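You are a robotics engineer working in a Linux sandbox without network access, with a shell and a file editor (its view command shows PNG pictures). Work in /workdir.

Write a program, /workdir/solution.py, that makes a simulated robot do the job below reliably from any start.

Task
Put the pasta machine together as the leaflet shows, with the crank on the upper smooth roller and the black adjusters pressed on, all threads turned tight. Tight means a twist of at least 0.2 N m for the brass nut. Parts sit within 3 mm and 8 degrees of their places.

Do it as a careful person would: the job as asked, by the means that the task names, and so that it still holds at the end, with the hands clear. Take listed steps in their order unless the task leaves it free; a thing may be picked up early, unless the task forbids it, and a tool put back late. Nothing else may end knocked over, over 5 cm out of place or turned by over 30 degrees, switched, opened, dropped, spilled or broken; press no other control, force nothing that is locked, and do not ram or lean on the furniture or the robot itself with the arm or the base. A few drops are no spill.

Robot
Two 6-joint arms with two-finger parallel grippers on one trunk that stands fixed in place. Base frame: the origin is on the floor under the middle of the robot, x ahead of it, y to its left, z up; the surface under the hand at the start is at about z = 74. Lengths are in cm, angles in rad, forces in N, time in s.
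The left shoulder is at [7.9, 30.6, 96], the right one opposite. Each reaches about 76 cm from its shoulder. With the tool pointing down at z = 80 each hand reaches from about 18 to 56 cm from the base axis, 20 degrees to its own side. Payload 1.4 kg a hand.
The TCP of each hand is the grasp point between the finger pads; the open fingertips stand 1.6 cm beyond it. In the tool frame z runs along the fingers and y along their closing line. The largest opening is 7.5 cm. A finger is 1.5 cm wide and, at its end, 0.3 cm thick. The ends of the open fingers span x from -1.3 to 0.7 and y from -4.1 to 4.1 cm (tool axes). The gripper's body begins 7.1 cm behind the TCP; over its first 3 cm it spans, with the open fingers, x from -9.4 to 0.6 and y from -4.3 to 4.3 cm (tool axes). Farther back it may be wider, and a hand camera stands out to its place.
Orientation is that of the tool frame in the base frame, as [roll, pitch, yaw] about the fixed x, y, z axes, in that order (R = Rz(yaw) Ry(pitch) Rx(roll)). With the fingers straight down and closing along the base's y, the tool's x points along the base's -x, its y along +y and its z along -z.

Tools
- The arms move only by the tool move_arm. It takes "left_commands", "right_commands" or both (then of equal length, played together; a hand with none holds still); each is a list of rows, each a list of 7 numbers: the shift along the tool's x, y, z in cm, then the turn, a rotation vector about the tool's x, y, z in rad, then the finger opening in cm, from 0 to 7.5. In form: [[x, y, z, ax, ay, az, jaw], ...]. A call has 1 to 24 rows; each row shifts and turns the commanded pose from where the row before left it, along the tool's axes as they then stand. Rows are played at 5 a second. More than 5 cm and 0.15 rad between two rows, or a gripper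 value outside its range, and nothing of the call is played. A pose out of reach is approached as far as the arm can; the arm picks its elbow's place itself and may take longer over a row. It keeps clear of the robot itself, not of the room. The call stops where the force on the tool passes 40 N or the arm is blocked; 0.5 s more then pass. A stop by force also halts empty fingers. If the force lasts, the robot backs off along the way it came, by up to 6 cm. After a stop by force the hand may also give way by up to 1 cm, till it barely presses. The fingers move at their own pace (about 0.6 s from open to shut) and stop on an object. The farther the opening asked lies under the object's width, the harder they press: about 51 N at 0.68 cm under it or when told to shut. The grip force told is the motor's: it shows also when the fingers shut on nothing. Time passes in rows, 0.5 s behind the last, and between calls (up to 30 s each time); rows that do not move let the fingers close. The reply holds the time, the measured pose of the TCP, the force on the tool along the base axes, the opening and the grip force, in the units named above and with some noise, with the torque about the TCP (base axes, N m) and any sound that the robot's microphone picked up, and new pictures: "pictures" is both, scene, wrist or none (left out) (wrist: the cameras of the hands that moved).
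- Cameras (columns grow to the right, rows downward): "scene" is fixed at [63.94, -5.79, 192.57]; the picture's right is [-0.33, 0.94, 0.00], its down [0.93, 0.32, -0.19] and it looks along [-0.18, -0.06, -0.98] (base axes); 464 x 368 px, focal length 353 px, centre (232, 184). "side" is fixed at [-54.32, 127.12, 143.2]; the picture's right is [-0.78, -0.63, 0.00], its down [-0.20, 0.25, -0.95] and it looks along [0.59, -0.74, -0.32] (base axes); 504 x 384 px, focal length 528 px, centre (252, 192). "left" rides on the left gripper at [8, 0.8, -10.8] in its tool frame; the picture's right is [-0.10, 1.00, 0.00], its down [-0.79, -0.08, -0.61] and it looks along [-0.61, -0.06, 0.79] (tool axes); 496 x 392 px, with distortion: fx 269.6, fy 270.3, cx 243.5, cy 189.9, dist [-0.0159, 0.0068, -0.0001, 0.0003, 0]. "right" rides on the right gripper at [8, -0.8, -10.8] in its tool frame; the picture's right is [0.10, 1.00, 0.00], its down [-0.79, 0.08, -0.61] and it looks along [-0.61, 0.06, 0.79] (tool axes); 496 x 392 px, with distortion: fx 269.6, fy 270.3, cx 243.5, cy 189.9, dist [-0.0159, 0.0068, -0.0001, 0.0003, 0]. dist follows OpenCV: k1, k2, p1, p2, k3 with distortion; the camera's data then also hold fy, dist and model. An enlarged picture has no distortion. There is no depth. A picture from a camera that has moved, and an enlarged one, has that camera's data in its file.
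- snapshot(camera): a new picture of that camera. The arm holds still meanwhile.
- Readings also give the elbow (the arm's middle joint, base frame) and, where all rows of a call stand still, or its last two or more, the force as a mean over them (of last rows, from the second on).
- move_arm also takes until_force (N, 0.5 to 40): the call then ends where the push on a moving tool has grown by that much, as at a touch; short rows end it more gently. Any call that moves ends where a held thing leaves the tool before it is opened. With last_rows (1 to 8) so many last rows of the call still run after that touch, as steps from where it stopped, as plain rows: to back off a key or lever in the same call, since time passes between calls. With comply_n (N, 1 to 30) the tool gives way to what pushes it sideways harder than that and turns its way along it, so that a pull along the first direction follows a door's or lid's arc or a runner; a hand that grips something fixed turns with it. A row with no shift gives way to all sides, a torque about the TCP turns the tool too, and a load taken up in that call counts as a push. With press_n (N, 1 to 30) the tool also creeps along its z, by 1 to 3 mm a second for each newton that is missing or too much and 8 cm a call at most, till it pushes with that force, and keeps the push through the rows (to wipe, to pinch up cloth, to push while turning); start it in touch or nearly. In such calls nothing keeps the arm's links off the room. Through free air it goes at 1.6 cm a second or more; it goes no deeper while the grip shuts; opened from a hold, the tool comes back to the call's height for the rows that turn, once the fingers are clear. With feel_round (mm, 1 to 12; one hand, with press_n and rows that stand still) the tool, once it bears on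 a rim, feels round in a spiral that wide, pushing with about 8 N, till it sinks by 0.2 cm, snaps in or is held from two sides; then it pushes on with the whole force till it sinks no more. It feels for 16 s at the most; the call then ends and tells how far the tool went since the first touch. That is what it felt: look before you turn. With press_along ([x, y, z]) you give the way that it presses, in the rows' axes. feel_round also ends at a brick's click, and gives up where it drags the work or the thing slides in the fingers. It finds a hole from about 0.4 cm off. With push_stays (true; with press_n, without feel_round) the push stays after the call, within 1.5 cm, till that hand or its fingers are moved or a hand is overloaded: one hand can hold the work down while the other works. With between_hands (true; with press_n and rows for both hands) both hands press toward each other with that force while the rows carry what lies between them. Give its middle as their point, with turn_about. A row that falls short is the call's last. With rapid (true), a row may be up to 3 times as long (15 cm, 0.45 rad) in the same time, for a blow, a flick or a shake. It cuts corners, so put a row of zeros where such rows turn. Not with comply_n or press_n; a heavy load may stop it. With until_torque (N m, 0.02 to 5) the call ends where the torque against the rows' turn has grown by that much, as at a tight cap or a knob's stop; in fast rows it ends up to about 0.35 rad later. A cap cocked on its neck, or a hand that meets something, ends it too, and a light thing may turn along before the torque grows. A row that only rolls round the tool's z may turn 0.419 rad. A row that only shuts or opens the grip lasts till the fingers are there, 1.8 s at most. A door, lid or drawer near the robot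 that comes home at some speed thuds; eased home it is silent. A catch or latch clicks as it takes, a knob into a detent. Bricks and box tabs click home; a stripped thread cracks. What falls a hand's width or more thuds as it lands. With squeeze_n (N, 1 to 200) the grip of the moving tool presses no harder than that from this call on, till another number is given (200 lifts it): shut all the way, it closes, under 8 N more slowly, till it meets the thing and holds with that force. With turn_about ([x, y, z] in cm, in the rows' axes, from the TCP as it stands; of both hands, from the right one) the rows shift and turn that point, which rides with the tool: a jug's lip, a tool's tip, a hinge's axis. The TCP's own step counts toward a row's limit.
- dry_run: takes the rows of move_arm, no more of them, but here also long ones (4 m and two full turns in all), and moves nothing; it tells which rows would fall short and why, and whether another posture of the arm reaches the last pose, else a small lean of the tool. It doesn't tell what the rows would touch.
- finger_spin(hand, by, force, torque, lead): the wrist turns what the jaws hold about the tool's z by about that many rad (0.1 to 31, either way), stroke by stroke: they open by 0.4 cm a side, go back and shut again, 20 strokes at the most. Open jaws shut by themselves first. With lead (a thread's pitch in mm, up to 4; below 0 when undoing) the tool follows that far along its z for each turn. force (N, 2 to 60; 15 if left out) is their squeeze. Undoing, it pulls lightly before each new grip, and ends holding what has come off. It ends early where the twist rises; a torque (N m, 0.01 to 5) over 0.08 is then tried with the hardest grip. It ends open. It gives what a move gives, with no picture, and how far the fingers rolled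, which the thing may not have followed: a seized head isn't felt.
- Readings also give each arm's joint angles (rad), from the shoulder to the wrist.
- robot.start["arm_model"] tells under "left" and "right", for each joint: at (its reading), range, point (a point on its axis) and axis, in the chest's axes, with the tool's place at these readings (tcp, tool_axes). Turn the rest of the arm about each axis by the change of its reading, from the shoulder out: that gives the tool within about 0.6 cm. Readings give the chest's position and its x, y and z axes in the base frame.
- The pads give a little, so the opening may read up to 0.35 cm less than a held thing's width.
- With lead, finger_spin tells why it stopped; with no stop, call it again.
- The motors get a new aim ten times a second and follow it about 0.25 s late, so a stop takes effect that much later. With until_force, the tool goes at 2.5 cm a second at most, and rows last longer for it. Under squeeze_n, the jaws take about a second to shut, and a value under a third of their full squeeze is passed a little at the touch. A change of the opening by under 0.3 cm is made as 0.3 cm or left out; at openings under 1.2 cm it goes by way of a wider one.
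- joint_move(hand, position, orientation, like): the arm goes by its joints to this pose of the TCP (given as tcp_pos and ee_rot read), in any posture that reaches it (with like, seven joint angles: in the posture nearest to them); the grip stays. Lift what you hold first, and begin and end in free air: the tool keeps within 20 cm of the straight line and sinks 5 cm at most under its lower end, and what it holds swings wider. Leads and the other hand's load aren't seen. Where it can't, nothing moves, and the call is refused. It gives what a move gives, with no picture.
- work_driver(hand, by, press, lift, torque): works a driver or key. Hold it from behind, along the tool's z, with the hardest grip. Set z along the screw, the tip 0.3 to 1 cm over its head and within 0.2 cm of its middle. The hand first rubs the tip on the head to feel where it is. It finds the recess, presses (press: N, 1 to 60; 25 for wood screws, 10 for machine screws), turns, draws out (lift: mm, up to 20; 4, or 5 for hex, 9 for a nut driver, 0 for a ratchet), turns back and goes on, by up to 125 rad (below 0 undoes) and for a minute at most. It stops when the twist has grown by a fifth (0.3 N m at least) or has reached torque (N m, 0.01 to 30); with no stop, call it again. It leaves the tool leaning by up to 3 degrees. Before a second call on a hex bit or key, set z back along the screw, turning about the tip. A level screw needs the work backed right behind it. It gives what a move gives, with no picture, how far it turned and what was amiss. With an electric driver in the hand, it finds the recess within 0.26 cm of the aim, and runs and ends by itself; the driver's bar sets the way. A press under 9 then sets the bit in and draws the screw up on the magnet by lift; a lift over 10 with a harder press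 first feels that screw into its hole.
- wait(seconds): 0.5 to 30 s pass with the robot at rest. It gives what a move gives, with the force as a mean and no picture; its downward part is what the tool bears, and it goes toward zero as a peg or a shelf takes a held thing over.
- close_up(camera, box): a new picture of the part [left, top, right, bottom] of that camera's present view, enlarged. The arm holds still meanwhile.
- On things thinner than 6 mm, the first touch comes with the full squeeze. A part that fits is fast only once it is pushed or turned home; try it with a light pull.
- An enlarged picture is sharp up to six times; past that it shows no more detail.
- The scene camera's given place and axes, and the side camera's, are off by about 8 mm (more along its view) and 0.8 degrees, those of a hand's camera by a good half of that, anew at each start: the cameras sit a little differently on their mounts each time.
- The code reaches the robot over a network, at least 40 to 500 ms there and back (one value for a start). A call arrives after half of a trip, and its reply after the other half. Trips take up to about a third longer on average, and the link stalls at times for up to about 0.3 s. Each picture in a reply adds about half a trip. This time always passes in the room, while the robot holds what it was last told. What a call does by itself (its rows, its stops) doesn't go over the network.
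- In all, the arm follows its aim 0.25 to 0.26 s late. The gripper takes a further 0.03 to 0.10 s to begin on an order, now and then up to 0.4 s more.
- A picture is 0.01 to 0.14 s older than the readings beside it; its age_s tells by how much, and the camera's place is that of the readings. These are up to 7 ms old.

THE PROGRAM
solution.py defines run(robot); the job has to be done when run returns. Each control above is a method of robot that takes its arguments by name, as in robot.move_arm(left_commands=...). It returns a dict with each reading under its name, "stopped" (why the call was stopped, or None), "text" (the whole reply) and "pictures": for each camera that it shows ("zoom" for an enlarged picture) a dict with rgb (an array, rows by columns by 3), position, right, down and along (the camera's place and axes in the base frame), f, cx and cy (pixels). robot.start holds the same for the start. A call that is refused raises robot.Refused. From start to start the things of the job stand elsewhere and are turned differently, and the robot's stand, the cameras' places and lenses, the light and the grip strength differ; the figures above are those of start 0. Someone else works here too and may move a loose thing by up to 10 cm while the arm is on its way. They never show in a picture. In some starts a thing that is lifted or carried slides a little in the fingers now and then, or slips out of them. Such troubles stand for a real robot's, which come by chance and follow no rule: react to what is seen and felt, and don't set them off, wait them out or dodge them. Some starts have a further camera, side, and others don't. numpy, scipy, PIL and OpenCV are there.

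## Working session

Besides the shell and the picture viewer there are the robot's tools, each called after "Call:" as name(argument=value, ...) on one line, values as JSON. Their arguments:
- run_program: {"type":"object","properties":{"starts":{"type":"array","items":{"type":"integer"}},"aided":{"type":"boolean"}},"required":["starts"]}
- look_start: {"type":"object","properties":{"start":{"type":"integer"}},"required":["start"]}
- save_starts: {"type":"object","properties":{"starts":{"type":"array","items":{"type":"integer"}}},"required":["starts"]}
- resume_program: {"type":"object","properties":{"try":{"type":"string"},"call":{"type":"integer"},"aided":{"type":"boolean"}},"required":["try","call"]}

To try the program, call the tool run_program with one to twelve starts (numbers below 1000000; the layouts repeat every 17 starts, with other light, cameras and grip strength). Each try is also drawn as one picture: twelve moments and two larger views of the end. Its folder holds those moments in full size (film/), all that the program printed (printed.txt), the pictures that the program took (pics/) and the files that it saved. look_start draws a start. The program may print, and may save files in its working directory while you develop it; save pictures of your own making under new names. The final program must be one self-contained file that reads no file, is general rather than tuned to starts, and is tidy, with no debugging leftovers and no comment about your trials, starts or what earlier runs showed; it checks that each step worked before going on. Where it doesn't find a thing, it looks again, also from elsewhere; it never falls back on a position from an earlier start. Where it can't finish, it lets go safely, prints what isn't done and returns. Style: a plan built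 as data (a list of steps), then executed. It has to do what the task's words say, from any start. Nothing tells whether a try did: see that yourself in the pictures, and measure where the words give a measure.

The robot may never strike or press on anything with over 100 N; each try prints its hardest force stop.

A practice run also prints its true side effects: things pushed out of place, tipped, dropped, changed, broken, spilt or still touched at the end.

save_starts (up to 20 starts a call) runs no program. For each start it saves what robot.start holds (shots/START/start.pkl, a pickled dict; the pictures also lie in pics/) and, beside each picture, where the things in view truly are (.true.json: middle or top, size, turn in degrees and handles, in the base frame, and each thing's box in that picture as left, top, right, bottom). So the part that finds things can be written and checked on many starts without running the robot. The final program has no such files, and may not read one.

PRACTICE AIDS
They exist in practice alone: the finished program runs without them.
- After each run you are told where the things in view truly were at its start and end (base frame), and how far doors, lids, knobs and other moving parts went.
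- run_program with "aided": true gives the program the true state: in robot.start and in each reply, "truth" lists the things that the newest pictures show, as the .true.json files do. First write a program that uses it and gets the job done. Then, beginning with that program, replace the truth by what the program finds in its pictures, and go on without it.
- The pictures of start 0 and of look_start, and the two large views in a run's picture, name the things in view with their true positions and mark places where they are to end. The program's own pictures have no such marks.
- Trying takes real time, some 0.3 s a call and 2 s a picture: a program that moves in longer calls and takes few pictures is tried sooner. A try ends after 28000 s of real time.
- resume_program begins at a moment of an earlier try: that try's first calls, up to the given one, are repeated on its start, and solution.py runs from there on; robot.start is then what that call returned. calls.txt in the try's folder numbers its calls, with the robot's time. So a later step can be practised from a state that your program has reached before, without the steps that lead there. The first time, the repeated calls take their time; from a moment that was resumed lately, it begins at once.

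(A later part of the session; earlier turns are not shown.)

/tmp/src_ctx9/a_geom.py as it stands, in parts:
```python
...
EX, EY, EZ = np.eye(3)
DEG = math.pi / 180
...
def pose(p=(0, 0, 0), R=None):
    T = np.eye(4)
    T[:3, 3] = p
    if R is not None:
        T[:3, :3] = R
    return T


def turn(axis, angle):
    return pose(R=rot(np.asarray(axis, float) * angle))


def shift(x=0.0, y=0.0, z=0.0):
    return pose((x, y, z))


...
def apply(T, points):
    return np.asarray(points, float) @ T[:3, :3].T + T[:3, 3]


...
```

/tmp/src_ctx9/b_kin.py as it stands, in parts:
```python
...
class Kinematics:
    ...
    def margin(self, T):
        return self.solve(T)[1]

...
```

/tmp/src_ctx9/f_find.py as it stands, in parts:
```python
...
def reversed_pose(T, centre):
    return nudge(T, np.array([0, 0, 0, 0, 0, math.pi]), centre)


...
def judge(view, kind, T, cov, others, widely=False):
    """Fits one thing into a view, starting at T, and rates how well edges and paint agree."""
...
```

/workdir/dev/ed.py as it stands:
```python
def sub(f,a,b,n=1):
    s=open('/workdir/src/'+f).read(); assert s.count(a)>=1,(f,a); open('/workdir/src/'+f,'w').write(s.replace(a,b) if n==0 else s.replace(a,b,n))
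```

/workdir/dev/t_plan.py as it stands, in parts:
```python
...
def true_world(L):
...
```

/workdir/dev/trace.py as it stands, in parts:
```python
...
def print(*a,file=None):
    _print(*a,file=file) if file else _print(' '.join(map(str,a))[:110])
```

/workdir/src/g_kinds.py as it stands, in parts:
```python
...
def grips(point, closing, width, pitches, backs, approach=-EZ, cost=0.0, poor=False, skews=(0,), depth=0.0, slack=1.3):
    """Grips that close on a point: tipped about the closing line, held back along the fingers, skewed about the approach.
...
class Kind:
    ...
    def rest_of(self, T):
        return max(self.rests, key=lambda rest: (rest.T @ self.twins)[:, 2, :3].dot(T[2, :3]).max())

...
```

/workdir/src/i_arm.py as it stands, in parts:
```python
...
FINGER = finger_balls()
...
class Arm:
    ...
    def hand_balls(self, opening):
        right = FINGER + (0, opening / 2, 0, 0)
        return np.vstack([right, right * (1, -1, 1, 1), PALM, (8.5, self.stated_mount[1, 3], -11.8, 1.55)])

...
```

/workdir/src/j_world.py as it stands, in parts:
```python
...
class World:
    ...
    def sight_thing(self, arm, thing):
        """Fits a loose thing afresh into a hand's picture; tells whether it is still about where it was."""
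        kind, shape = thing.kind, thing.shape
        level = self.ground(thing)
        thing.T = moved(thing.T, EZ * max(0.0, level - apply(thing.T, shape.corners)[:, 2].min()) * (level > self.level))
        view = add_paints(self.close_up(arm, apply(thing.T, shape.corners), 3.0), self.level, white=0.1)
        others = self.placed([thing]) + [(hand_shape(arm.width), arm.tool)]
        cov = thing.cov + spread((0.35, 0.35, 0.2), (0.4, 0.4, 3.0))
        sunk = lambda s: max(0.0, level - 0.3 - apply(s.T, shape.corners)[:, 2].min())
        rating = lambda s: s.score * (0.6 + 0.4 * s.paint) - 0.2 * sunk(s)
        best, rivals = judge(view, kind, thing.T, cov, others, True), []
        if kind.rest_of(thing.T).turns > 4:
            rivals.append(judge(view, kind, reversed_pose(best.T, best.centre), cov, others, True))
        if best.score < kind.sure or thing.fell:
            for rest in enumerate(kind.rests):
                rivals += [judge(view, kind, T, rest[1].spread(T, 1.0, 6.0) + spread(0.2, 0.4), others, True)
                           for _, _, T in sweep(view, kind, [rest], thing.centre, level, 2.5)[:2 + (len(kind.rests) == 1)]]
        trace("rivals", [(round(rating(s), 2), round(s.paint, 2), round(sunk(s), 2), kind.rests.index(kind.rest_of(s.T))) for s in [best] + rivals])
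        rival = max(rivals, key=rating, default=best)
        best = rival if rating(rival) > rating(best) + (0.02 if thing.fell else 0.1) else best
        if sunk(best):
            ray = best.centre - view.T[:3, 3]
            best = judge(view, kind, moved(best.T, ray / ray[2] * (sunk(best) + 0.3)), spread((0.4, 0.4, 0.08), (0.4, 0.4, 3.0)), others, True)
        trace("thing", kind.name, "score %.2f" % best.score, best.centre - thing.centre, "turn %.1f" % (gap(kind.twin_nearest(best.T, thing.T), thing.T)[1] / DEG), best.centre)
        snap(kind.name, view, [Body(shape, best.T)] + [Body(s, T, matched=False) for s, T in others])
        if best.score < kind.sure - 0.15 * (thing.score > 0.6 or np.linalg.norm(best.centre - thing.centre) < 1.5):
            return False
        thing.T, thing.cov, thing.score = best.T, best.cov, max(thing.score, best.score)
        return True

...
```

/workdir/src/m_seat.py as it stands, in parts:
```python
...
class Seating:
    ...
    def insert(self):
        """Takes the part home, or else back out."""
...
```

```bash
cd /workdir; cat src/f_find.py src/c_shape.py
```

```text
# ---------------------------------------------------------------- finding things by paint and edges

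def stitch(whole, tiles):
    """One large picture from enlarged tiles, each brought to the brightness of the whole."""
    zoom = tiles[0]["f"] / whole["f"]
    size = tuple(int(n * zoom) for n in whole["rgb"].shape[1::-1])
    cx, cy = whole["cx"] * zoom, whole["cy"] * zoom
    grow = np.array([[zoom, 0, (zoom - 1) / 2], [0, zoom, (zoom - 1) / 2]])
    coarse = cv2.warpAffine(whole["rgb"], grow, size, flags=cv2.INTER_CUBIC)
    out = coarse.copy()
    for tile in tiles:
        place = np.array([[1, 0, cx - tile["cx"]], [0, 1, cy - tile["cy"]]])
        under = cv2.warpAffine(coarse, place, tile["rgb"].shape[1::-1], flags=cv2.WARP_INVERSE_MAP)
        gain = np.median((under[::4, ::4] + 1.0) / (tile["rgb"][::4, ::4] + 1.0), axis=(0, 1))
        cv2.warpAffine(np.clip(tile["rgb"] * gain, 0, 255).astype(np.uint8), place, size, out, cv2.INTER_LINEAR, cv2.BORDER_TRANSPARENT)
    return dict(tiles[0], rgb=out, cx=cx, cy=cy)


def add_paints(view, level, white=0.5):
    """Gives the view one map for each paint, judged against the colour that the table has near each pixel."""
    shrink = max(2.0, view.size[0] / 200)
    small = np.log(cv2.resize(view.rgb, None, fx=1 / shrink, fy=1 / shrink, interpolation=cv2.INTER_AREA).astype(np.float32) + 4)
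    hue = small[..., ::2] - small[..., 1:2]
    green = hue[(hue.max(2) < -0.03) & (hue.sum(2) < -0.18) & (small[..., 1] > 3.2)]
    typical = np.median(green, 0) if len(green) > 50 else np.array([-0.2, -0.16])
    weight = cv2.erode((np.linalg.norm(hue - typical, axis=2) < 0.11).astype(np.float32), np.ones((3, 3)))
    sigma = min(40.0, 4.5 * view.scale(view.on_level(view.size / 2, level)) / shrink)
    for _ in range(2):
        overall = (small * weight[..., None]).sum((0, 1)) / max(weight.sum(), 1)
        field = cv2.GaussianBlur((small - overall) * weight[..., None], (0, 0), sigma)
        field = overall + field / (cv2.GaussianBlur(weight, (0, 0), sigma)[..., None] + 1e-3)
        rest = small - field
        weight = ((np.linalg.norm(rest[..., ::2] - rest[..., 1:2], axis=2) < 0.1) & (np.abs(rest[..., 1]) < 0.3)).astype(np.float32)
    r, g, b = (np.log(cv2.GaussianBlur(view.rgb[..., k].astype(np.float32), (0, 0), 1.0) + 4)
               - cv2.resize(np.ascontiguousarray(field[..., k], np.float32), tuple(view.size)) for k in range(3))
    light, red, blue = (r + g + b) / 3, r - g, b - g
    rise = lambda x, low, high: np.clip((x - low) / (high - low), 0, 1)
    near = lambda x, y, radius: rise(np.hypot(red - x, blue - y), 1.5 * radius, 0.7 * radius)
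    neutral, glare = near(0.2, 0.16, 0.13), rise(view.rgb.min(2).astype(np.float32), 235, 250)
    view.paints = np.zeros((7, *light.shape), np.uint8)
    view.paints[TABLE] = 255 * near(0, 0, 0.1)
    view.paints[STEEL] = 255 * np.maximum(neutral * rise(light, -0.25, 0.15), glare)
    view.paints[WHITE] = 255 * np.maximum(neutral * rise(light, white - 0.15, white + 0.15), glare)
    view.paints[BLACK] = 255 * near(0.2, 0.18, 0.16) * rise(light, 0.05, -0.3)
    brass = rise(red, 0.1, 0.2) * rise(red, 0.7, 0.55) * rise(blue, -0.05, -0.2)
    dazzling = rise(view.rgb[..., 1].astype(np.float32), 215, 235) * rise(cv2.blur(brass, (2 * round(sigma * shrink / 4) + 1,) * 2), 0.03, 0.07)
    view.paints[BRASS] = 255 * np.maximum(brass, dazzling)
    view.paints[RED] = 255 * rise(red, 0.55, 0.72)
    view.paints[WOOD] = 255 * near(0.42, 0.04, 0.14)
    return view


def paint_match(view, shape, T, shifts=((0, 0),), blockers=None):
    """Share of the shape's spots that show their paint, for each pixel shift."""
    points, paints = apply(T, shape.spots), shape.paints
    weights = 1 / np.sqrt(np.bincount(paints)[paints])
    whole = weights.sum()
    if blockers is not None:
        shown = ~blockers.hidden(view.T[:3, 3], points) & view.inside(view.project(points), 0)
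        points, paints, weights = points[shown], paints[shown], weights[shown]
    x, y = np.moveaxis(np.clip(np.round(view.project(points)[:, None] + shifts), 0, view.size - 1).astype(int), 2, 0)
    return weights @ view.paints[paints[:, None], y, x] / 255 / max(weights.sum(), 0.5 * whole)


class Sighting:
    """A pose at which a picture seems to show a thing of some kind."""

    def __init__(self, kind, T, cov, score, paint=1.0):
        self.kind, self.T, self.cov, self.score, self.paint = kind, T, cov, score, paint
        self.centre = apply(T, kind.shape.centre)


def reversed_pose(T, centre):
    return nudge(T, np.array([0, 0, 0, 0, 0, math.pi]), centre)


def locate(view, shape, T, cov, centre, others, widely=True):
    """The best fit of one shape among others that may hide it, given a prior round T."""
    hiding, bodies = [Body(s, P, matched=False) for s, P in others], []
    for start in [T] + (scatter(view, shape, T, cov, centre, others) if widely else []):
        body = Body(shape, Unknown(T, cov, centre))
        body.where.T = start
        fit([(view, None)], [body] + hiding, (9, 6, 4, 3, 2) if start is T else (5, 4, 3, 2))
        bodies.append(body)
    return max(bodies, key=lambda body: body.support - 0.003 * body.where.strain)


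def judge(view, kind, T, cov, others, widely=False):
    """Fits one thing into a view, starting at T, and rates how well edges and paint agree."""
    shape = kind.shape
    middle = apply(T, shape.centre)
    part = view.crop(middle, 1.4 * shape.radius + 1.5 + 1.5 * widely, max(14.0 + 12 * widely, 90 / shape.radius))
    near = [(s, P) for s, P in others if np.linalg.norm(apply(P, s.centre) - middle) < s.radius + shape.radius + 12]
    body = locate(part, shape, T, cov, middle, near, widely)
    paint = paint_match(part, shape, body.T, blockers=Solids(near))[0]
    shown = body.seen / max(1, len(part.visible(shape, body.T, Solids([(shape, body.T)]))))
    score = body.support * min(1.0, 0.2 + 0.35 * widely + paint) * min(1.0, 0.5 + shown) - 0.002 * body.where.strain
    return Sighting(kind, body.T, body.where.cov, score, paint)


def sweep(view, kind, rests, middle, level, reach):
    """The likeliest poses round a point over all headings and ways of resting, best first."""
    shape = kind.shape
    part = view.crop(middle, shape.radius * 1.2 + reach, max(3.0, min(12.0, 40 / shape.radius)))
    scale, found = part.scale(middle), []
    blur = 3 if shape.radius * scale > 30 else 2
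    for number, rest in rests:
        count = max(1, round(rest.turns * min(10.0, shape.radius * scale / (1.4 * blur))))
        for yaw in np.arange(count) * rest.turns / count:
            T = turn(EZ, yaw) @ rest.T
            centre = apply(T, shape.centre) + (0, 0, level)
            T = moved(T, part.on_level(part.project(middle), centre[2]) - centre + (0, 0, level))
            edges = shape.contour(apply(inv(T), part.T[:3, 3]))
            edges = edges[np.linspace(0, len(edges) - 1, 90).astype(int)]
            shifts, score = part.slide(*part.normals(apply(T, edges[:, :3]), edges[:, 3:] @ T[:3, :3].T), int(reach * scale) + blur, blur)
            score = score * (0.2 + paint_match(part, shape, T, shifts))
            k = score.argmax()
            step = part.on_level(part.project(middle) + shifts[k], centre[2]) - part.on_level(part.project(middle), centre[2])
            found.append((score[k], number, yaw, moved(T, step)))
    found.sort(key=lambda item: -item[0])
    kept = []
    for item in found:
        if all(item[1] != other[1] or abs(wrap(item[2] - other[2])) > 0.4 for other in kept) and item[0] > 0.75 * found[0][0]:
            kept.append(item)
    return [(score, number, T) for score, number, _, T in kept]


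def erase(view, placed):
    """Takes the paints of known things out of a view, so that nothing else is made of them."""
    for shape, T in placed:
        covered = cv2.dilate(view.mask([(shape, T)]).astype(np.uint8), np.ones((3, 3))) > 0
        for paint in {*shape.paints, *([WHITE] if STEEL in shape.paints else [])}:
            view.paints[paint][covered] = 0


def search(view, kind, level, others, wanted, allowed, on_table, every_rest=False):
    """Up to `wanted` sightings of a kind among the pixels that `allowed` marks."""
    shape, view = kind.shape, copy.copy(view)
    view.paints = view.paints.copy()
    shrink = max(1.0, view.scale(view.on_level(view.size / 2, level)) / 5)
    small = lambda image: cv2.resize(image, None, fx=1 / shrink, fy=1 / shrink, interpolation=cv2.INTER_AREA)
    grown = lambda mask: cv2.dilate(small(mask.astype(np.uint8) * 255), np.ones((3, 3))) > 0
    paint = small(view.paints[shape.paints[0]]) / 255 * small(allowed.astype(np.uint8))
    paint[grown(view.mask((s, T) for s, T in others if s.paints[0] != WOOD))] = 0
    rests = list(enumerate(kind.rests if every_rest else kind.rests[:1]))
    found = []
    for _ in range(2 * wanted + 14):
        density = cv2.GaussianBlur(paint, (0, 0), 4 * kind.girth)
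        y, x = np.unravel_index(density.argmax(), density.shape)
        if density[y, x] < 0.22 or sum(s.score > 0.7 for s in found) >= wanted:
            break
        middle = view.on_level((np.array([x, y]) + 0.5) * shrink, level + apply(kind.rests[0].T, shape.centre)[2])
        around = others + [(shape, s.T) for s in found if s.score > 0.6]
        guesses = [g for g in sweep(view, kind, rests, middle, level, max(1.2, 0.85 * shape.radius))[:2 + len(rests)] if g[0] > 0.3]
        tries = [judge(view, kind, T, kind.rests[n].spread(T, 1.5), around) for _, n, T in guesses]
        for sighting, (rough, _, _) in zip(tries, guesses):
            sighting.score = max(sighting.score, min(0.55, 0.7 * rough) * (sighting.paint > 0.4))
        best = max(tries, key=lambda s: s.score, default=None)
        if best is not None and kind.rest_of(best.T).turns > 4:
            back = reversed_pose(best.T, best.centre)
            best = max(best, judge(view, kind, back, kind.rest_of(back).spread(back, 1.0), around), key=lambda s: s.score)
        cv2.circle(paint, (int(x), int(y)), round(5 * max(1.5, 0.4 * shape.radius)), 0, -1)
        if best is not None and best.score > 0.4 and on_table(best.centre) and view.marks(allowed, apply(best.T, shape.spots)).mean() > 0.3:
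            found.append(best)
            if best.score > 0.6:
                paint[grown(view.mask([(shape, best.T)]))] = 0
            if best.score > 0.68:
                erase(view, [(shape, best.T)])
    kept = []
    for sighting in sorted(found, key=lambda s: -s.score):
        taken = Solids([(s, T) for s, T in others if s.paints[0] != WOOD] + [(shape, s.T) for s in kept])
        if np.mean(taken.distance(apply(sighting.T, shape.spots)) < 0) < 0.3:
            kept.append(sighting)
    return kept[:wanted]
# ---------------------------------------------------------------- shapes: solids and the edges a camera sees

TABLE, STEEL, WHITE, BLACK, BRASS, RED, WOOD = range(7)
AXIS_FRAME = [np.roll(np.eye(3), -(k + 1), axis=1) for k in range(3)]


class Shape:
    """A rigid body as boxes and cylinders (for hiding and clearance) and sampled edges (for matching)."""

    def __init__(self, spacing=0.2):
        self.spacing = spacing
        self.solid_list, self.edge_list, self.cones, self.spot_list = [], [], [], []

    def tint(self, paint, x=0.0, y=0.0, z=0.0):
        """A grid of points at which pictures show this paint."""
        grid = np.stack(np.meshgrid(x, y, z, paint), -1).reshape(-1, 4)
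        self.spot_list.append(grid.astype(float))
        return self

    def block(self, x, y, z):
        low, high = np.array([x, y, z], float).T
        self.solid_list.append((pose((low + high) / 2), np.abs(high - low) / 2, False))
        return self

    def line(self, a, b, n1, n2, count=None, soft=False):
        """An edge between faces with these normals; a soft (rounded) one shows only against the background."""
        a, b = np.array(a, float), np.array(b, float)
        count = count or max(1, round(np.linalg.norm(b - a) / self.spacing))
        s = (np.arange(count)[:, None] + 0.5) / count
        rest = np.tile(np.concatenate([unit(b - a), unit(n1), unit(n2), [soft]]), (count, 1))
        self.edge_list.append(np.hstack([a + s * (b - a), rest]))
        return self

    def prism(self, axis, outline, low, high, caps=(True, True), sides=True, soft=False):
        """Edges of a counter-clockwise outline drawn out along an axis."""
        F = AXIS_FRAME[axis]
        points = np.array(outline, float)
        after = np.roll(points, -1, 0)
        normals = [F @ (d[1], -d[0], 0) for d in unit(after - points)]
        for i, (a, b) in enumerate(zip(points, after)):
            for level, sign, shown in zip((low, high), (-1, 1), caps):
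                if shown:
                    self.line(F @ (*a, level), F @ (*b, level), normals[i], sign * F[:, 2], soft=soft)
            if sides:
                self.line(F @ (*a, low), F @ (*a, high), normals[i - 1], normals[i], soft=soft)
        return self

    def box(self, x, y, z, **which):
        self.prism(2, [(x[0], y[0]), (x[1], y[0]), (x[1], y[1]), (x[0], y[1])], *z, **which)
        return self.block(x, y, z)

    def circle(self, axis, centre, level, radius, n1=(0, 1), n2=(1, 0), soft=False):
        """A rim; the normals of its two faces are given as (radial, axial)."""
        F = AXIS_FRAME[axis]
        count = max(14, round(6 * radius / self.spacing))
        a = np.arange(count) * 2 * math.pi / count
        radial = np.outer(np.cos(a), F[:, 0]) + np.outer(np.sin(a), F[:, 1])
        faces = [unit(n[0] * radial + n[1] * F[:, 2]) for n in (n1, n2)]
        self.edge_list.append(np.hstack([F @ (*centre, level) + radius * radial, np.cross(F[:, 2], radial), *faces,
                                         np.full((count, 1), soft)]))
        return self

    def rod(self, axis, centre, low, high, radius, rims=(True, True), outline=True, bevel=0.0):
        F = AXIS_FRAME[axis]
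        self.solid_list.append((pose(F @ (*centre, (low + high) / 2), F), np.array([radius, radius, (high - low) / 2]), True))
        if outline:
            self.cones.append((F @ (*centre, low + bevel), F @ (*centre, high - bevel), radius))
        for level, sign, shown in zip((low, high), (-1, 1), rims):
            if shown and bevel:
                self.circle(axis, centre, level, radius - bevel, (0, sign), (1, sign))
                self.circle(axis, centre, level - sign * bevel, radius, (1, sign), (1, 0))
            elif shown:
                self.circle(axis, centre, level, radius, (0, sign))
        return self

    def hole(self, axis, centre, level, radius, sign=1):
        return self.circle(axis, centre, level, radius, (0, sign), (0, sign))

    def finish(self):
        self.edges = np.vstack(self.edge_list) if self.edge_list else np.zeros((0, 13))
        spots = np.vstack(self.spot_list or [np.zeros((0, 4))])
        self.spots, self.paints = spots[:, :3], spots[:, 3].astype(int)
        self.frames = np.array([s[0] for s in self.solid_list])
        self.halves = np.array([s[1] for s in self.solid_list])
        self.round = np.array([s[2] for s in self.solid_list])
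        ring = np.arange(12) * math.pi / 6
        corners = np.array([(x, y, z) for x in (-1, 1) for y in (-1, 1) for z in (-1, 1)])
        barrel = np.array([(math.cos(a), math.sin(a), z) for a in ring for z in (-1, 1)])
        self.hulls = [apply(T, (barrel if is_round else corners) * half) for T, half, is_round in self.solid_list]
        self.corners = np.vstack(self.hulls)
        self.centre = (self.corners.min(0) + self.corners.max(0)) / 2
        self.radius = float(np.linalg.norm(self.corners - self.centre, axis=1).max())
        self.outline = self.surface(1.5)
        return self

    def surface(self, spacing):
        """Points over the solids, close enough together for clearance checks."""
        points = []
        for T, half, is_round in self.solid_list:
            grid = np.stack(np.meshgrid(*(np.linspace(-1, 1, 1 + min(20, math.ceil(2 * h / spacing))) for h in half)), -1).reshape(-1, 3)
            grid = grid[np.abs(grid).max(1) == 1]
            if is_round:
                grid[:, :2] /= np.maximum(1, np.hypot(grid[:, :1], grid[:, 1:2]))
            points.append(apply(T, grid * half))
        points = np.vstack(points)
        return points[np.unique(np.round(points / (0.6 * spacing)), axis=0, return_index=True)[1]]

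    def contour(self, eye):
        """Points and directions of the edges that face an eye at this place (in the shape's own frame)."""
        sight = unit(eye - self.edges[:, :3])
        facing = np.stack([(sight * self.edges[:, k:k + 3]).sum(1) for k in (6, 9)])
        found = [self.edges[(facing.max(0) > 0.08) & ((facing.min(0) < 0.05) | (self.edges[:, 12] == 0)), :6]]
        for a, b, radius in self.cones:
            along = unit(b - a)
            across = eye - a - along * ((eye - a) @ along)
            far = np.linalg.norm(across)
            if far > 1.5 * radius:
                count = max(2, round(np.linalg.norm(b - a) / self.spacing))
                axis = a + (np.arange(count)[:, None] + 0.5) / count * (b - a)
                cos = radius / far
                for sign in (-1, 1):
                    offset = radius * (cos * across + sign * math.sqrt(1 - cos * cos) * np.cross(along, across)) / far
                    found.append(np.hstack([axis + offset, np.tile(along, (count, 1))]))
        return np.vstack(found)


class Solids:
    """The solids of several placed shapes, for line-of-sight and distance questions."""

    def __init__(self, placed):
        placed = list(placed)
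        self.frames = np.concatenate([T @ shape.frames for shape, T in placed] or [np.zeros((0, 4, 4))])
        self.halves = np.concatenate([shape.halves for shape, _ in placed] or [np.zeros((0, 3))])
        self.round = np.concatenate([shape.round for shape, _ in placed] or [np.zeros(0, bool)])
        self.size = np.linalg.norm(self.halves, axis=1)

    def hidden(self, eye, points, slack=0.12):
        """Which of the points lie behind a solid as seen from the eye."""
        rays = points - eye
        length = np.linalg.norm(rays, axis=1)
        rays = rays / length[:, None]
        offset = self.frames[:, :3, 3] - eye
        depth = offset @ rays.T
        near = (offset ** 2).sum(1)[:, None] - depth ** 2 < self.size[:, None] ** 2
        solid, ray = np.nonzero(near & (depth - self.size[:, None] < length))
        R = self.frames[solid, :3, :3]
        o, d = np.einsum("nij,ni->nj", R, -offset[solid]), np.einsum("nij,ni->nj", R, rays[ray])
        half = np.maximum(self.halves[solid] - 0.03, 0.01)
        d[np.abs(d) < 1e-9] = 1e-9
        t1, t2 = (-half - o) / d, (half - o) / d
        enter, leave = np.minimum(t1, t2).max(1), np.maximum(t1, t2).min(1)
        a, b = (d[:, :2] ** 2).sum(1), (o[:, :2] * d[:, :2]).sum(1)
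        root = b * b - a * ((o[:, :2] ** 2).sum(1) - half[:, 0] ** 2)
        is_round, spread = self.round[solid], np.sqrt(np.maximum(root, 0))
        enter = np.where(is_round, np.maximum(enter, (-b - spread) / a), enter)
        leave = np.where(is_round, np.minimum(leave, (-b + spread) / a), leave)
        out = np.zeros(len(points), bool)
        out[ray[(enter < leave) & (leave > 0) & (enter < length[ray] - slack)]] = True
        return out

    def distance(self, points, within=4.0):
        """Signed distance from each point to the nearest solid, capped at `within`."""
        out = np.full(len(points), float(within))
        if not len(points):
            return out
        low, high = points.min(0) - within, points.max(0) + within
        extent = np.einsum("nij,nj->ni", np.abs(self.frames[:, :3, :3]), self.halves)
        first, last = self.frames[:, :3, 3] - extent, self.frames[:, :3, 3] + extent
        for k in np.flatnonzero((first < high).all(1) & (last > low).all(1)):
            q = np.abs((points - self.frames[k, :3, 3]) @ self.frames[k, :3, :3])
            if self.round[k]:
                q = np.stack([np.hypot(q[:, 0], q[:, 1]), q[:, 2]], 1) - self.halves[k, 1:]
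            else:
                q = q - self.halves[k]
            outside = np.maximum(q, 0)
            out = np.minimum(out, np.sqrt(np.einsum("ij,ij->i", outside, outside)) + np.minimum(q.max(1), 0))
        return out
```

```bash
cd /workdir; cat src/e_view.py; grep -n "^def \|^[A-Z]" src/a_geom.py | cut -c1-150
```

```text
# ---------------------------------------------------------------- pictures and edge matching

def camera_pose(picture):
    axes = np.array([picture["right"], picture["down"], picture["along"]], float).T
    return pose(picture["position"], Rotation.from_matrix(axes).as_matrix())


def nudge(T, step, centre=None):
    """The pose turned by step[3:] about a centre and shifted by step[:3], both along the outer axes."""
    centre = T[:3, 3] if centre is None else centre
    R = rot(step[3:])
    return pose(centre + R @ (T[:3, 3] - centre) + step[:3], R @ T[:3, :3])


def offset_of(T, reference, centre=None):
    """The step that nudges the reference into T."""
    centre = reference[:3, 3] if centre is None else centre
    return np.concatenate([apply(T @ inv(reference), centre) - centre, rotvec(T[:3, :3] @ reference[:3, :3].T)])


class View:
    """One picture as a pinhole image, with the camera's pose as it is believed to be."""

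    BINS = 12

    def __init__(self, picture, T=None):
        self.rgb = np.ascontiguousarray(picture["rgb"][:, :, :3])
        self.f = np.array([picture["f"], picture.get("fy", picture["f"])], float)
        self.c = np.array([picture["cx"], picture["cy"]], float) - 0.5
        if np.any(picture.get("dist", 0)):
            K = np.array([[self.f[0], 0, self.c[0]], [0, self.f[1], self.c[1]], [0, 0, 1]])
            self.rgb = cv2.undistort(self.rgb, K, np.array(picture["dist"], float))
        self.size = np.array(self.rgb.shape[1::-1])
        self.stated = camera_pose(picture)
        self.T = self.stated if T is None else T
        self.maps, self.paints = {}, None

    @property
    def tones(self):
        if "tones" not in self.maps:
            r, g, b = cv2.split(np.log(cv2.GaussianBlur(self.rgb.astype(np.float32), (0, 0), 0.8) + 14))
            self.maps["tones"] = cv2.merge([(r + g + b) / 3, 1.3 * (r - g), 0.7 * ((r + g) / 2 - b)])
        return self.maps["tones"]

    def crop(self, point, radius, most=math.inf):
        """The part of the picture round a point, shrunk to at most `most` pixels per cm."""
        scale, middle = self.scale(point), self.project(point)
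        low = np.clip(np.round(middle - radius * scale), 0, self.size - 16).astype(int)
        high = np.clip(np.round(middle + radius * scale), low + 16, self.size).astype(int)
        part = copy.copy(self)
        part.size = np.maximum(np.round((high - low) * min(1.0, most / scale)), 8).astype(int)
        factor = part.size / (high - low)
        cut = lambda image: cv2.resize(image[low[1]:high[1], low[0]:high[0]], tuple(part.size), interpolation=cv2.INTER_AREA)
        part.rgb, part.maps = cut(self.rgb), {}
        part.paints = None if self.paints is None else np.array([cut(layer) for layer in self.paints])
        part.f, part.c = self.f * factor, (self.c - low + 0.5) * factor - 0.5
        return part

    def project(self, points):
        local = (np.asarray(points, float) - self.T[:3, 3]) @ self.T[:3, :3]
        return local[..., :2] / np.maximum(local[..., 2:], 0.5) * self.f + self.c

    def inside(self, pixels, border=3):
        return ((pixels > border) & (pixels < self.size - 1 - border)).all(-1)

    def marks(self, mask, points):
        """A mask's values where the picture shows these points."""
        x, y = np.clip(self.project(points), 0, self.size - 1).astype(int).T
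        return mask[y, x]

    def rays(self, pixels):
        flat = (np.asarray(pixels, float) - self.c) / self.f
        return np.concatenate([flat, np.ones_like(flat[..., :1])], -1) @ self.T[:3, :3].T

    def on_level(self, pixels, z):
        rays = self.rays(pixels)
        return self.T[:3, 3] + rays * ((z - self.T[2, 3]) / rays[..., 2:])

    def scale(self, point):
        """Pixels per cm at a point."""
        return self.f[0] / max(1.0, (point - self.T[:3, 3]) @ self.T[:3, 2])

    def mask(self, placed):
        out = np.zeros(self.size[::-1], np.uint8)
        for shape, T in placed:
            for hull in shape.hulls:
                pixels = np.clip(self.project(apply(T, hull)), -2000, 2000)
                cv2.fillConvexPoly(out, cv2.convexHull(np.round(pixels * 8).astype(np.int32)), 1, cv2.LINE_8, 3)
        return out > 0

    def visible(self, shape, T, blockers, most=700, border=3):
        """Edge points of a shape (own frame) that this picture should show."""
        edges = shape.contour(apply(inv(T), self.T[:3, 3]))
        points = apply(T, edges[:, :3])
        pixels = self.project(points)
        run = np.linalg.norm(self.project(points + 0.1 * edges[:, 3:] @ T[:3, :3].T) - pixels, axis=1) * 10
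        keep = self.inside(pixels, border) & ((points - self.T[:3, 3]) @ self.T[:3, 2] > 2)
        share = np.minimum(1, run * shape.spacing / 3.0) * keep
        share *= min(1.0, 1.6 * most / max(share.sum(), 1))
        keep = np.diff(np.floor(np.cumsum(share)), prepend=0) > 0
        edges, points = edges[keep], points[keep]
        return edges[~blockers.hidden(self.T[:3, 3], points)]

    def normals(self, points, directions):
        pixels = self.project(points)
        along = unit(self.project(points + 0.02 * directions) - pixels)
        return pixels, along[:, ::-1] * (-1, 1)

    def edge_profile(self, pixels, normals, reach):
        """Edge strength across each point at whole-pixel steps from -reach to reach."""
        steps = np.arange(-reach - 1, reach + 2)
        along = normals[:, ::-1] * (1, -1)
        line = pixels[:, None] + steps[None, :, None] * normals[:, None]
        side = [cv2.remap(self.tones, (line + k * along[:, None]).astype(np.float32), None, cv2.INTER_LINEAR,
                          borderMode=cv2.BORDER_REPLICATE) for k in (-1.5, 0, 1.5)]
        mean = sum(side) / 3
        across = np.linalg.norm(mean[:, 2:] - mean[:, :-2], axis=2) / 2
        lengthwise = np.linalg.norm(side[2] - side[0], axis=2)[:, 1:-1] / 3
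        return np.maximum(across - 0.8 * lengthwise, 0)

    def match(self, pixels, normals, reach):
        """For each point the offset to the likeliest edge across it, and how clear that edge is (0..1)."""
        strength = self.edge_profile(pixels, normals, reach + 1)
        before, here, after = strength[:, :-2], strength[:, 1:-1], strength[:, 2:]
        place = np.arange(-reach, reach + 1) + np.clip(0.5 * (before - after) / np.minimum(before - 2 * here + after, -1e-6), -0.5, 0.5)
        clear = np.maximum(here - 0.008, 0) * (here >= before) * (here > after)
        clear = clear / (clear + 0.035)
        best = np.argmax(clear * np.exp(-1.5 * (place / reach) ** 2), 1)
        rows = np.arange(len(pixels))
        return place[rows, best], clear[rows, best]

    def response(self, blur):
        """Per edge direction, how near each pixel is to a clear edge of that direction."""
        if "raw" not in self.maps:
            gx, gy = (cv2.Sobel(self.tones, cv2.CV_32F, *d, ksize=3) / 8 for d in ((1, 0), (0, 1)))
            xx, yy, xy = (gx * gx).sum(2), (gy * gy).sum(2), (gx * gy).sum(2)
            angle = 0.5 * np.arctan2(2 * xy, xx - yy)
            size = np.sqrt(np.hypot(xx - yy, 2 * xy))
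            size = np.maximum(size - 0.008, 0) * (size > 0.6 * cv2.dilate(size, np.ones((3, 3))))
            size = size / (size + 0.035)
            self.maps["raw"] = [(size * np.maximum(np.cos(2 * (angle - k * math.pi / self.BINS)), 0) ** 3).astype(np.float32)
                                for k in range(self.BINS)]
        if blur not in self.maps:
            disc = cv2.getStructuringElement(cv2.MORPH_ELLIPSE, (2 * blur - 1, 2 * blur - 1))
            self.maps[blur] = np.stack([cv2.GaussianBlur(cv2.dilate(m, disc), (0, 0), 0.5 * blur) for m in self.maps["raw"]])
        return self.maps[blur]

    def bins(self, normals):
        return np.round(np.arctan2(normals[:, 1], normals[:, 0]) * self.BINS / math.pi).astype(int) % self.BINS

    def slide(self, pixels, normals, reach, blur):
        """Mean edge response of a point set for every shift within reach: the shifts and their scores."""
        steps = np.arange(-(reach // blur), reach // blur + 1) * blur
        x, y = (np.clip(np.round(pixels[:, k]).astype(int)[:, None] + steps, 0, self.size[k] - 1) for k in (0, 1))
        score = self.response(blur)[self.bins(normals)[:, None, None], y[:, :, None], x[:, None, :]].mean(0)
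        return np.stack(np.meshgrid(steps, steps), -1).reshape(-1, 2), score.ravel()


class Unknown:
    """A pose to be estimated: its prior mean and information about a centre, and the present estimate."""

    def __init__(self, T, cov, centre=None):
        self.prior, self.T = T, T
        self.centre = T[:3, 3].copy() if centre is None else np.array(centre, float)
        self.cov = np.array(cov, float)
        self.info = np.linalg.inv(self.cov)

    @property
    def offset(self):
        return offset_of(self.T, self.prior, self.centre)

    @property
    def strain(self):
        return self.offset @ self.info @ self.offset

    @property
    def pivot(self):
        return apply(self.T @ inv(self.prior), self.centre)


def spread(shifts, turns, R=None):
    """Covariance from standard deviations in cm and degrees along the axes R."""
    cov = np.diag(np.concatenate([np.broadcast_to(shifts, 3), np.broadcast_to(turns, 3) * DEG]) ** 2)
    if R is None:
        return cov
    axes = np.kron(np.eye(2), R[:3, :3])
    return axes @ cov @ axes.T


class Body:
    """A shape in a fit. Its pose is an Unknown (or fixed), possibly given relative to a carrier Unknown."""

    def __init__(self, shape, where, carrier=None, matched=True):
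        self.shape, self.where, self.carrier, self.matched = shape, where, carrier, matched
        self.support, self.seen = 0.0, 0

    @property
    def T(self):
        own = self.where.T if isinstance(self.where, Unknown) else self.where
        return own if self.carrier is None else self.carrier.T @ own


def edge_rows(view, camera, body, edges, reach, columns):
    """Residuals (pixels), clearness and Jacobian of one body's edge points in one view."""
    T = body.T
    points = apply(T, edges[:, :3])
    pixels, normals = view.normals(points, edges[:, 3:] @ T[:3, :3].T)
    residual, clear = view.match(pixels, normals, reach)
    local = (points - view.T[:3, 3]) @ view.T[:3, :3]
    g = normals * view.f / local[:, 2:]
    g = np.hstack([g, -(g * local[:, :2]).sum(1, keepdims=True) / local[:, 2:]]) @ view.T[:3, :3].T
    J = np.zeros((len(points), 6 * len(columns)))

    def add(unknown, gradient, at):
        if unknown in columns:
            k = 6 * columns.index(unknown)
            J[:, k:k + 6] += np.hstack([gradient, np.cross(at - unknown.pivot, gradient)])

    add(camera, -g, points)
    add(body.carrier, g, points)
    outer = np.eye(4) if body.carrier is None else body.carrier.T
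    if isinstance(body.where, Unknown):
        add(body.where, g @ outer[:3, :3], apply(inv(outer), points))
    return residual, clear * view.inside(pixels, 1), J


def fit(views, bodies, reaches=(8, 5, 3, 3, 2)):
    """Moves the unknown poses till the bodies' edges lie on the pictures' edges.

    views holds (view, camera): camera is the Unknown that carries the view, or None for a known one."""
    columns = []
    for unknown in [c for _, c in views] + [b.where for b in bodies] + [b.carrier for b in bodies]:
        if isinstance(unknown, Unknown) and unknown not in columns:
            columns.append(unknown)
    mounts = [None if camera is None else inv(camera.T) @ view.T for view, camera in views]
    prior = np.zeros((6 * len(columns),) * 2)
    for k, unknown in enumerate(columns):
        prior[6 * k:6 * k + 6, 6 * k:6 * k + 6] = unknown.info
    H, pairs = prior, []
    for turn_number, reach in enumerate(reaches):
        if turn_number % 2 == 0:
            blockers = Solids((b.shape, b.T) for b in bodies)
            pairs = [(v, c, b, v.visible(b.shape, b.T, blockers)) for v, c in views for b in bodies if b.matched]
            pairs = [p for p in pairs if len(p[3])]
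        if not pairs:
            break
        rows = [edge_rows(v, c, b, e, reach, columns) for v, c, b, e in pairs]
        residual, clear, J = (np.concatenate(part) for part in zip(*rows))
        noise = np.concatenate([np.full(len(e), 1.5 + 0.06 * v.scale(apply(b.T, b.shape.centre))) for v, _, b, e in pairs])
        offsets = np.concatenate([unknown.offset for unknown in columns])
        step = np.zeros(len(offsets))
        for width in (1.0, 0.6, 0.4):
            weight = clear / (1 + ((residual - J @ step) / max(0.8, width * reach * 0.6)) ** 2) ** 2 / noise ** 2
            H = prior + J.T @ (J * weight[:, None])
            step = np.linalg.solve(H, J.T @ (weight * residual) - prior @ offsets)
        for k, unknown in enumerate(columns):
            unknown.T = nudge(unknown.T, step[6 * k:6 * k + 6], unknown.pivot)
        for (view, camera), mount in zip(views, mounts):
            if camera is not None:
                view.T = camera.T @ mount
    cov = np.linalg.inv(H)
    for k, unknown in enumerate(columns):
        unknown.cov = cov[6 * k:6 * k + 6, 6 * k:6 * k + 6]
    for body in bodies:
        agree = []
        for view, camera, b, edges in pairs:
            if b is body:
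                width = 1.0 + 0.025 * view.scale(apply(b.T, b.shape.centre))
                residual, clear, _ = edge_rows(view, camera, b, edges, math.ceil(1.5 * width), [])
                agree.append(np.minimum(1, 2 * clear) * np.exp(-0.5 * (residual / width) ** 2))
        body.seen = sum(map(len, agree))
        body.support = float(np.concatenate(agree).mean()) if agree else 0.0
    return columns, cov


def breed(view, points, directions, cov, centre, unseen, count):
    """Unlike nudges of edge points, drawn from a prior and bred by how well they agree with the picture; the best first."""
    bins = view.bins(view.normals(points, directions)[1])
    unseen = np.pad(unseen[1:-1, 1:-1], 1, constant_values=True)
    random, root = np.random.default_rng(0), np.linalg.cholesky(cov)
    draws = np.vstack([np.zeros(6), 1.2 * random.standard_normal((2500, 6))])
    for blur, stir in ((6, 0.3), (4, 0.15), (3, 0.08), (2, 0)):
        steps = draws @ root.T
        turned = (points - centre) @ Rotation.from_rotvec(steps[:, 3:]).as_matrix().transpose(0, 2, 1)
        pixels = view.project(turned + (centre + steps[:, :3])[:, None])
        x, y = np.moveaxis(np.clip(np.round(pixels), 0, view.size - 1).astype(int), 2, 0)
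        score = np.where(unseen[y, x], 0.35, view.response(blur)[bins, y, x]).mean(1) - 0.003 * (draws ** 2).sum(1)
        order, kept = np.argsort(-score)[:300], []
        while len(order) and len(kept) < (24 if stir else count):
            kept.append(order[0])
            order = order[np.linalg.norm(pixels[order, ::4] - pixels[order[0], ::4], axis=2).max(1) > 2.5 * blur]
        draws = np.repeat(draws[kept], 50, 0) + stir * random.standard_normal((50 * len(kept), 6)) * random.random((50 * len(kept), 1)) * 1.5
    return steps[kept]


def scatter(view, shape, T, cov, centre, others):
    """Poses of a shape, round T, from which a fit is worth starting."""
    edges = view.visible(shape, T, Solids([(shape, T)]), 100, -80)
    if len(edges) < 10:
        return []
    nearer = [(s, P) for s, P in others if np.linalg.norm(apply(P, s.centre) - view.T[:3, 3]) < np.linalg.norm(centre - view.T[:3, 3]) - s.radius / 3]
    return [nudge(T, step, centre) for step in breed(view, apply(T, edges[:, :3]), edges[:, 3:] @ T[:3, :3].T, cov, centre, view.mask(nearer), 6)]


def camera_starts(view, cov, marks, hiding):
    """Poses of the camera, round its present one, from which a fit of known bodies is worth starting."""
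    stated, eye, blockers = view.T, view.T[:3, 3], Solids((b.shape, b.T) for b in marks + hiding)
    sets = [(b, view.visible(b.shape, b.T, blockers, 130)) for b in marks if b.matched]
    points = np.vstack([apply(b.T, e[:, :3]) for b, e in sets])
    directions = np.vstack([e[:, 3:] @ b.T[:3, :3].T for b, e in sets])
    if len(points) < 20:
        return []
    points, directions = points[::1 + len(points) // 220], directions[::1 + len(points) // 220]
    middle, unseen = points.mean(0), view.mask((b.shape, b.T) for b in hiding if b.carrier)
    across = stated[:3, :2].T @ np.hstack([-np.eye(3), skew(middle - eye)]) * view.scale(middle)
    doubt, seeds = math.sqrt(np.linalg.eigvalsh(across @ cov @ across.T).max()), [stated]
    if doubt > 9:
        roll, ranked = math.sqrt(stated[:3, 2] @ cov[3:, 3:] @ stated[:3, 2]), []
        gain = cov @ across.T @ np.linalg.inv(across @ cov @ across.T)
        for angle in np.linspace(-2.5, 2.5, 1 + 2 * round(roll / DEG)) * roll * (roll > 0.5 * DEG):
            view.T = nudge(stated, np.concatenate([[0, 0, 0], unit(middle - eye) * angle]))
            shifts, score = view.slide(*view.normals(points, directions), int(min(3.5 * doubt + 4, 180)), 6)
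            ranked.append((score.max(), nudge(view.T, gain @ shifts[score.argmax()])))
        seeds = [T for _, T in sorted(ranked, key=lambda item: -item[0])[:2]] + seeds * int(doubt < 16)
        cov = cov - (1 - (8 / doubt) ** 2) * gain @ across @ cov
    starts = []
    for view.T in seeds:
        steps = breed(view, points, directions, cov, view.T[:3, 3], unseen, 6 // len(seeds) + 1)
        starts += [inv(nudge(np.eye(4), step, view.T[:3, 3])) @ view.T for step in steps]
    view.T = stated
    return starts


def align(view, camera, marks, hiding):
    """Moves a camera till known bodies lie on its picture; gives how well they do, and on how many points."""
    def outcome(T, reaches):
        view.T = camera.T = T
        fit([(view, camera)], marks + hiding, reaches)
        seen = sum(b.seen for b in marks)
        support = sum(b.support * b.seen for b in marks) / max(seen, 1)
        return support - 0.002 * camera.strain, support, seen, camera.T, camera.cov

    cov = camera.cov
    best = outcome(camera.prior, (7, 5, 4, 3, 2))
    if best[0] < 0.82:
        view.T = camera.T = camera.prior
        others = [outcome(T, (6, 4, 3, 3, 2)) for T in camera_starts(view, cov, marks, hiding)]
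        best = max(others + [(best[0] + 0.015, *best[1:])], key=lambda item: item[0])
    _, support, seen, camera.T, camera.cov = best
    view.T = camera.T
    return support, seen
19:HANDS = ("left", "right")
20:EX, EY, EZ = np.eye(3)
21:DEG = math.pi / 180
24:def unit(v):
29:def rot(vector):
33:def rotvec(R):
37:def pose(p=(0, 0, 0), R=None):
45:def turn(axis, angle):
49:def shift(x=0.0, y=0.0, z=0.0):
53:def inv(T):
57:def apply(T, points):
61:def moved(T, by):
65:def gap(A, B):
71:def between(A, B, s):
75:def heading(T, axis=0):
79:def wrap(angle):
83:def tool_pose(p, yaw=0.0, pitch=0.0, roll=0.0):
```

```bash
cd /workdir/dev; python3 - <<'E'
from ed import sub
sub('j_world.py','''        if kind.rest_of(thing.T).turns > 4:
            rivals.append(judge(view, kind, reversed_pose(best.T, best.centre), cov, others, True))
''','''        if kind.rest_of(thing.T).turns > 4:
            best = max(best, judge(view, kind, reversed_pose(best.T, best.centre), cov, others, True), key=rating)
''')
E
cat > /tmp/t14.py <<'E'
import sys; sys.path.insert(0,'/workdir/dev')
from t_plan import *
w=true_world(14); arm=w.arms['left']; print(arm.kin.limits)
for bank in (0,15,24,33,42):
  row=[]
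  for pitch in (50,54,57,60,63,66):
    best=0
    for back in (1.2,):
     for az in range(-40,41,5):
      g=grips((0,0,1.6),EY,1.9,(pitch,),(back,))[0]
      sq=pose((0,0,1.6),np.array([np.cross(EY,-EZ),EY,-EZ]).T)
      G=turn(EZ,az*DEG)@sq@turn(EX,bank*DEG)@turn(EY,-pitch*DEG)@shift(z=-back)
      rs=np.arange(60,80,0.1)
      T=np.array([shift(*(arm.kin.root[:2]+(r,0)),74)@G for r in rs])
      m=np.minimum(arm.kin.margin(T),arm.kin.margin(T+pose((0,0,2.5))-np.eye(4)))
      if (m>0.02).any() and rs[m>0.02].max()>best: best=rs[m>0.02].max(); baz=az
    balls=arm.hand_balls(3.0); h=apply(G,balls[:,:3])[:,2]-balls[:,3]
    row.append('%d: %.1f az%d fin%.2f cam%.2f'%(pitch,best,baz,h[:2*len(FINGER)].min(),h[2*len(FINGER):].min()))
  print(bank,' | '.join(row))
E
python3 /tmp/t14.py; cat t_cal.py | head -30; ls ../runs/044_start65/state*
```

```text
[[-2.583  3.019]
 [-1.536  2.059]
 [ 0.035  3.054]
 [-1.536  1.536]
 [ 0.035  3.107]
 [-2.059  2.059]]
0 50: 69.6 az0 fin0.90 cam1.89 | 54: 70.9 az0 fin0.90 cam0.81 | 57: 71.8 az0 fin0.89 cam0.00 | 60: 72.6 az0 fin0.89 cam-0.81 | 63: 73.3 az-5 fin0.89 cam-1.62 | 66: 74.0 az0 fin0.89 cam-2.43
15 50: 70.4 az20 fin0.49 cam1.65 | 54: 71.5 az15 fin0.49 cam0.61 | 57: 72.3 az15 fin0.48 cam-0.17 | 60: 73.0 az10 fin0.48 cam-0.96 | 63: 73.7 az10 fin0.48 cam-1.74 | 66: 74.3 az10 fin0.48 cam-2.52
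24 50: 71.4 az25 fin0.28 cam1.46 | 54: 72.3 az20 fin0.27 cam0.47 | 57: 73.0 az20 fin0.27 cam-0.27 | 60: 73.6 az20 fin0.26 cam-1.02 | 63: 74.2 az20 fin0.26 cam-1.76 | 66: 74.6 az15 fin0.26 cam-2.49
33 50: 72.7 az35 fin0.09 cam1.22 | 54: 73.4 az30 fin0.08 cam0.32 | 57: 73.9 az30 fin0.08 cam-0.36 | 60: 74.3 az25 fin0.08 cam-1.05 | 63: 74.7 az20 fin0.08 cam-1.72 | 66: 75.1 az20 fin0.08 cam-2.40
42 50: 73.9 az40 fin-0.07 cam0.96 | 54: 74.4 az35 fin-0.07 cam0.16 | 57: 74.7 az30 fin-0.08 cam-0.44 | 60: 75.0 az30 fin-0.08 cam-1.05 | 63: 75.3 az30 fin-0.08 cam-1.65 | 66: 75.5 az25 fin-0.08 cam-2.25
from lib import *
import lib
cv2.setNumThreads(1)
lib.record=lambda *a:None; lib.snap=lambda *a:None; lib.trace=lambda *a:None
def recs(run):
    f=open(f'../runs/{run}/rec.pkl','rb'); out=[]
    try:
        while 1: out.append(pickle.load(f))
    except EOFError: return out
def restore(f):
    class U(pickle.Unpickler):
        def persistent_load(s,n): return None if n=='ROBOT' else eval(n)
        def find_class(s,m,n): return globals()[n] if n in globals() and not m.startswith(('numpy','copy')) else super().find_class(m,n)
    return U(open(f,'rb')).load()
def load_view(f):
    d=pickle.load(open(f,'rb')); v=View.__new__(View); v.rgb=cv2.imdecode(d['rgb'],1); v.f,v.c,v.size,v.T=d['f'],d['c'],d['size'],d['T']; v.maps={}; v.paints=None; return v
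def looks(run):
    L=[l.split() for l in open(f'../runs/{run}/log.txt') if ' sight ' in l]; R=[a for a in recs(run) if a[0]=='sight']; out={}
    for l,a in zip(L,R):
        if a[1]: out[int(l[0][1:])]=a
    return out
def first_state(run): return restore(sorted(glob.glob(f'../runs/{run}/state_*.pkl'),key=lambda f:int(f.split('_')[-1][:-4]))[0])
def broad(run):
    w=first_state(run); res=[]
    for c,a in list(looks(run).items())[:12]:
        v=load_view(f'../runs/{run}/ov/{c:04d}_machine.pkl'); v.T=a[2]; arm=w.arms[a[1][0]]
        others=[(hand_shape(7.5),v.T@inv(arm.mount))]; t0=time.time()
        body=Body(BASE.shape,Unknown(np.eye(4),spread(.6,2.0),(0,0,4))); best=None
        for T in [np.eye(4)]+scatter(v,BASE.shape,np.eye(4),spread(.5,1.8),np.array([0,0,4.]),others):
            b=Body(BASE.shape,Unknown(np.eye(4),spread(.8,2.5),(0,0,4))); b.where.T=T
../runs/044_start65/state_132.pkl
../runs/044_start65/state_152.pkl
../runs/044_start65/state_178.pkl
../runs/044_start65/state_198.pkl
../runs/044_start65/state_220.pkl
../runs/044_start65/state_301.pkl
../runs/044_start65/state_319.pkl
../runs/044_start65/state_355.pkl
../runs/044_start65/state_41.pkl
../runs/044_start65/state_424.pkl
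../runs/044_start65/state_606.pkl
../runs/044_start65/state_70.pkl
../runs/044_start65/state_87.pkl
```

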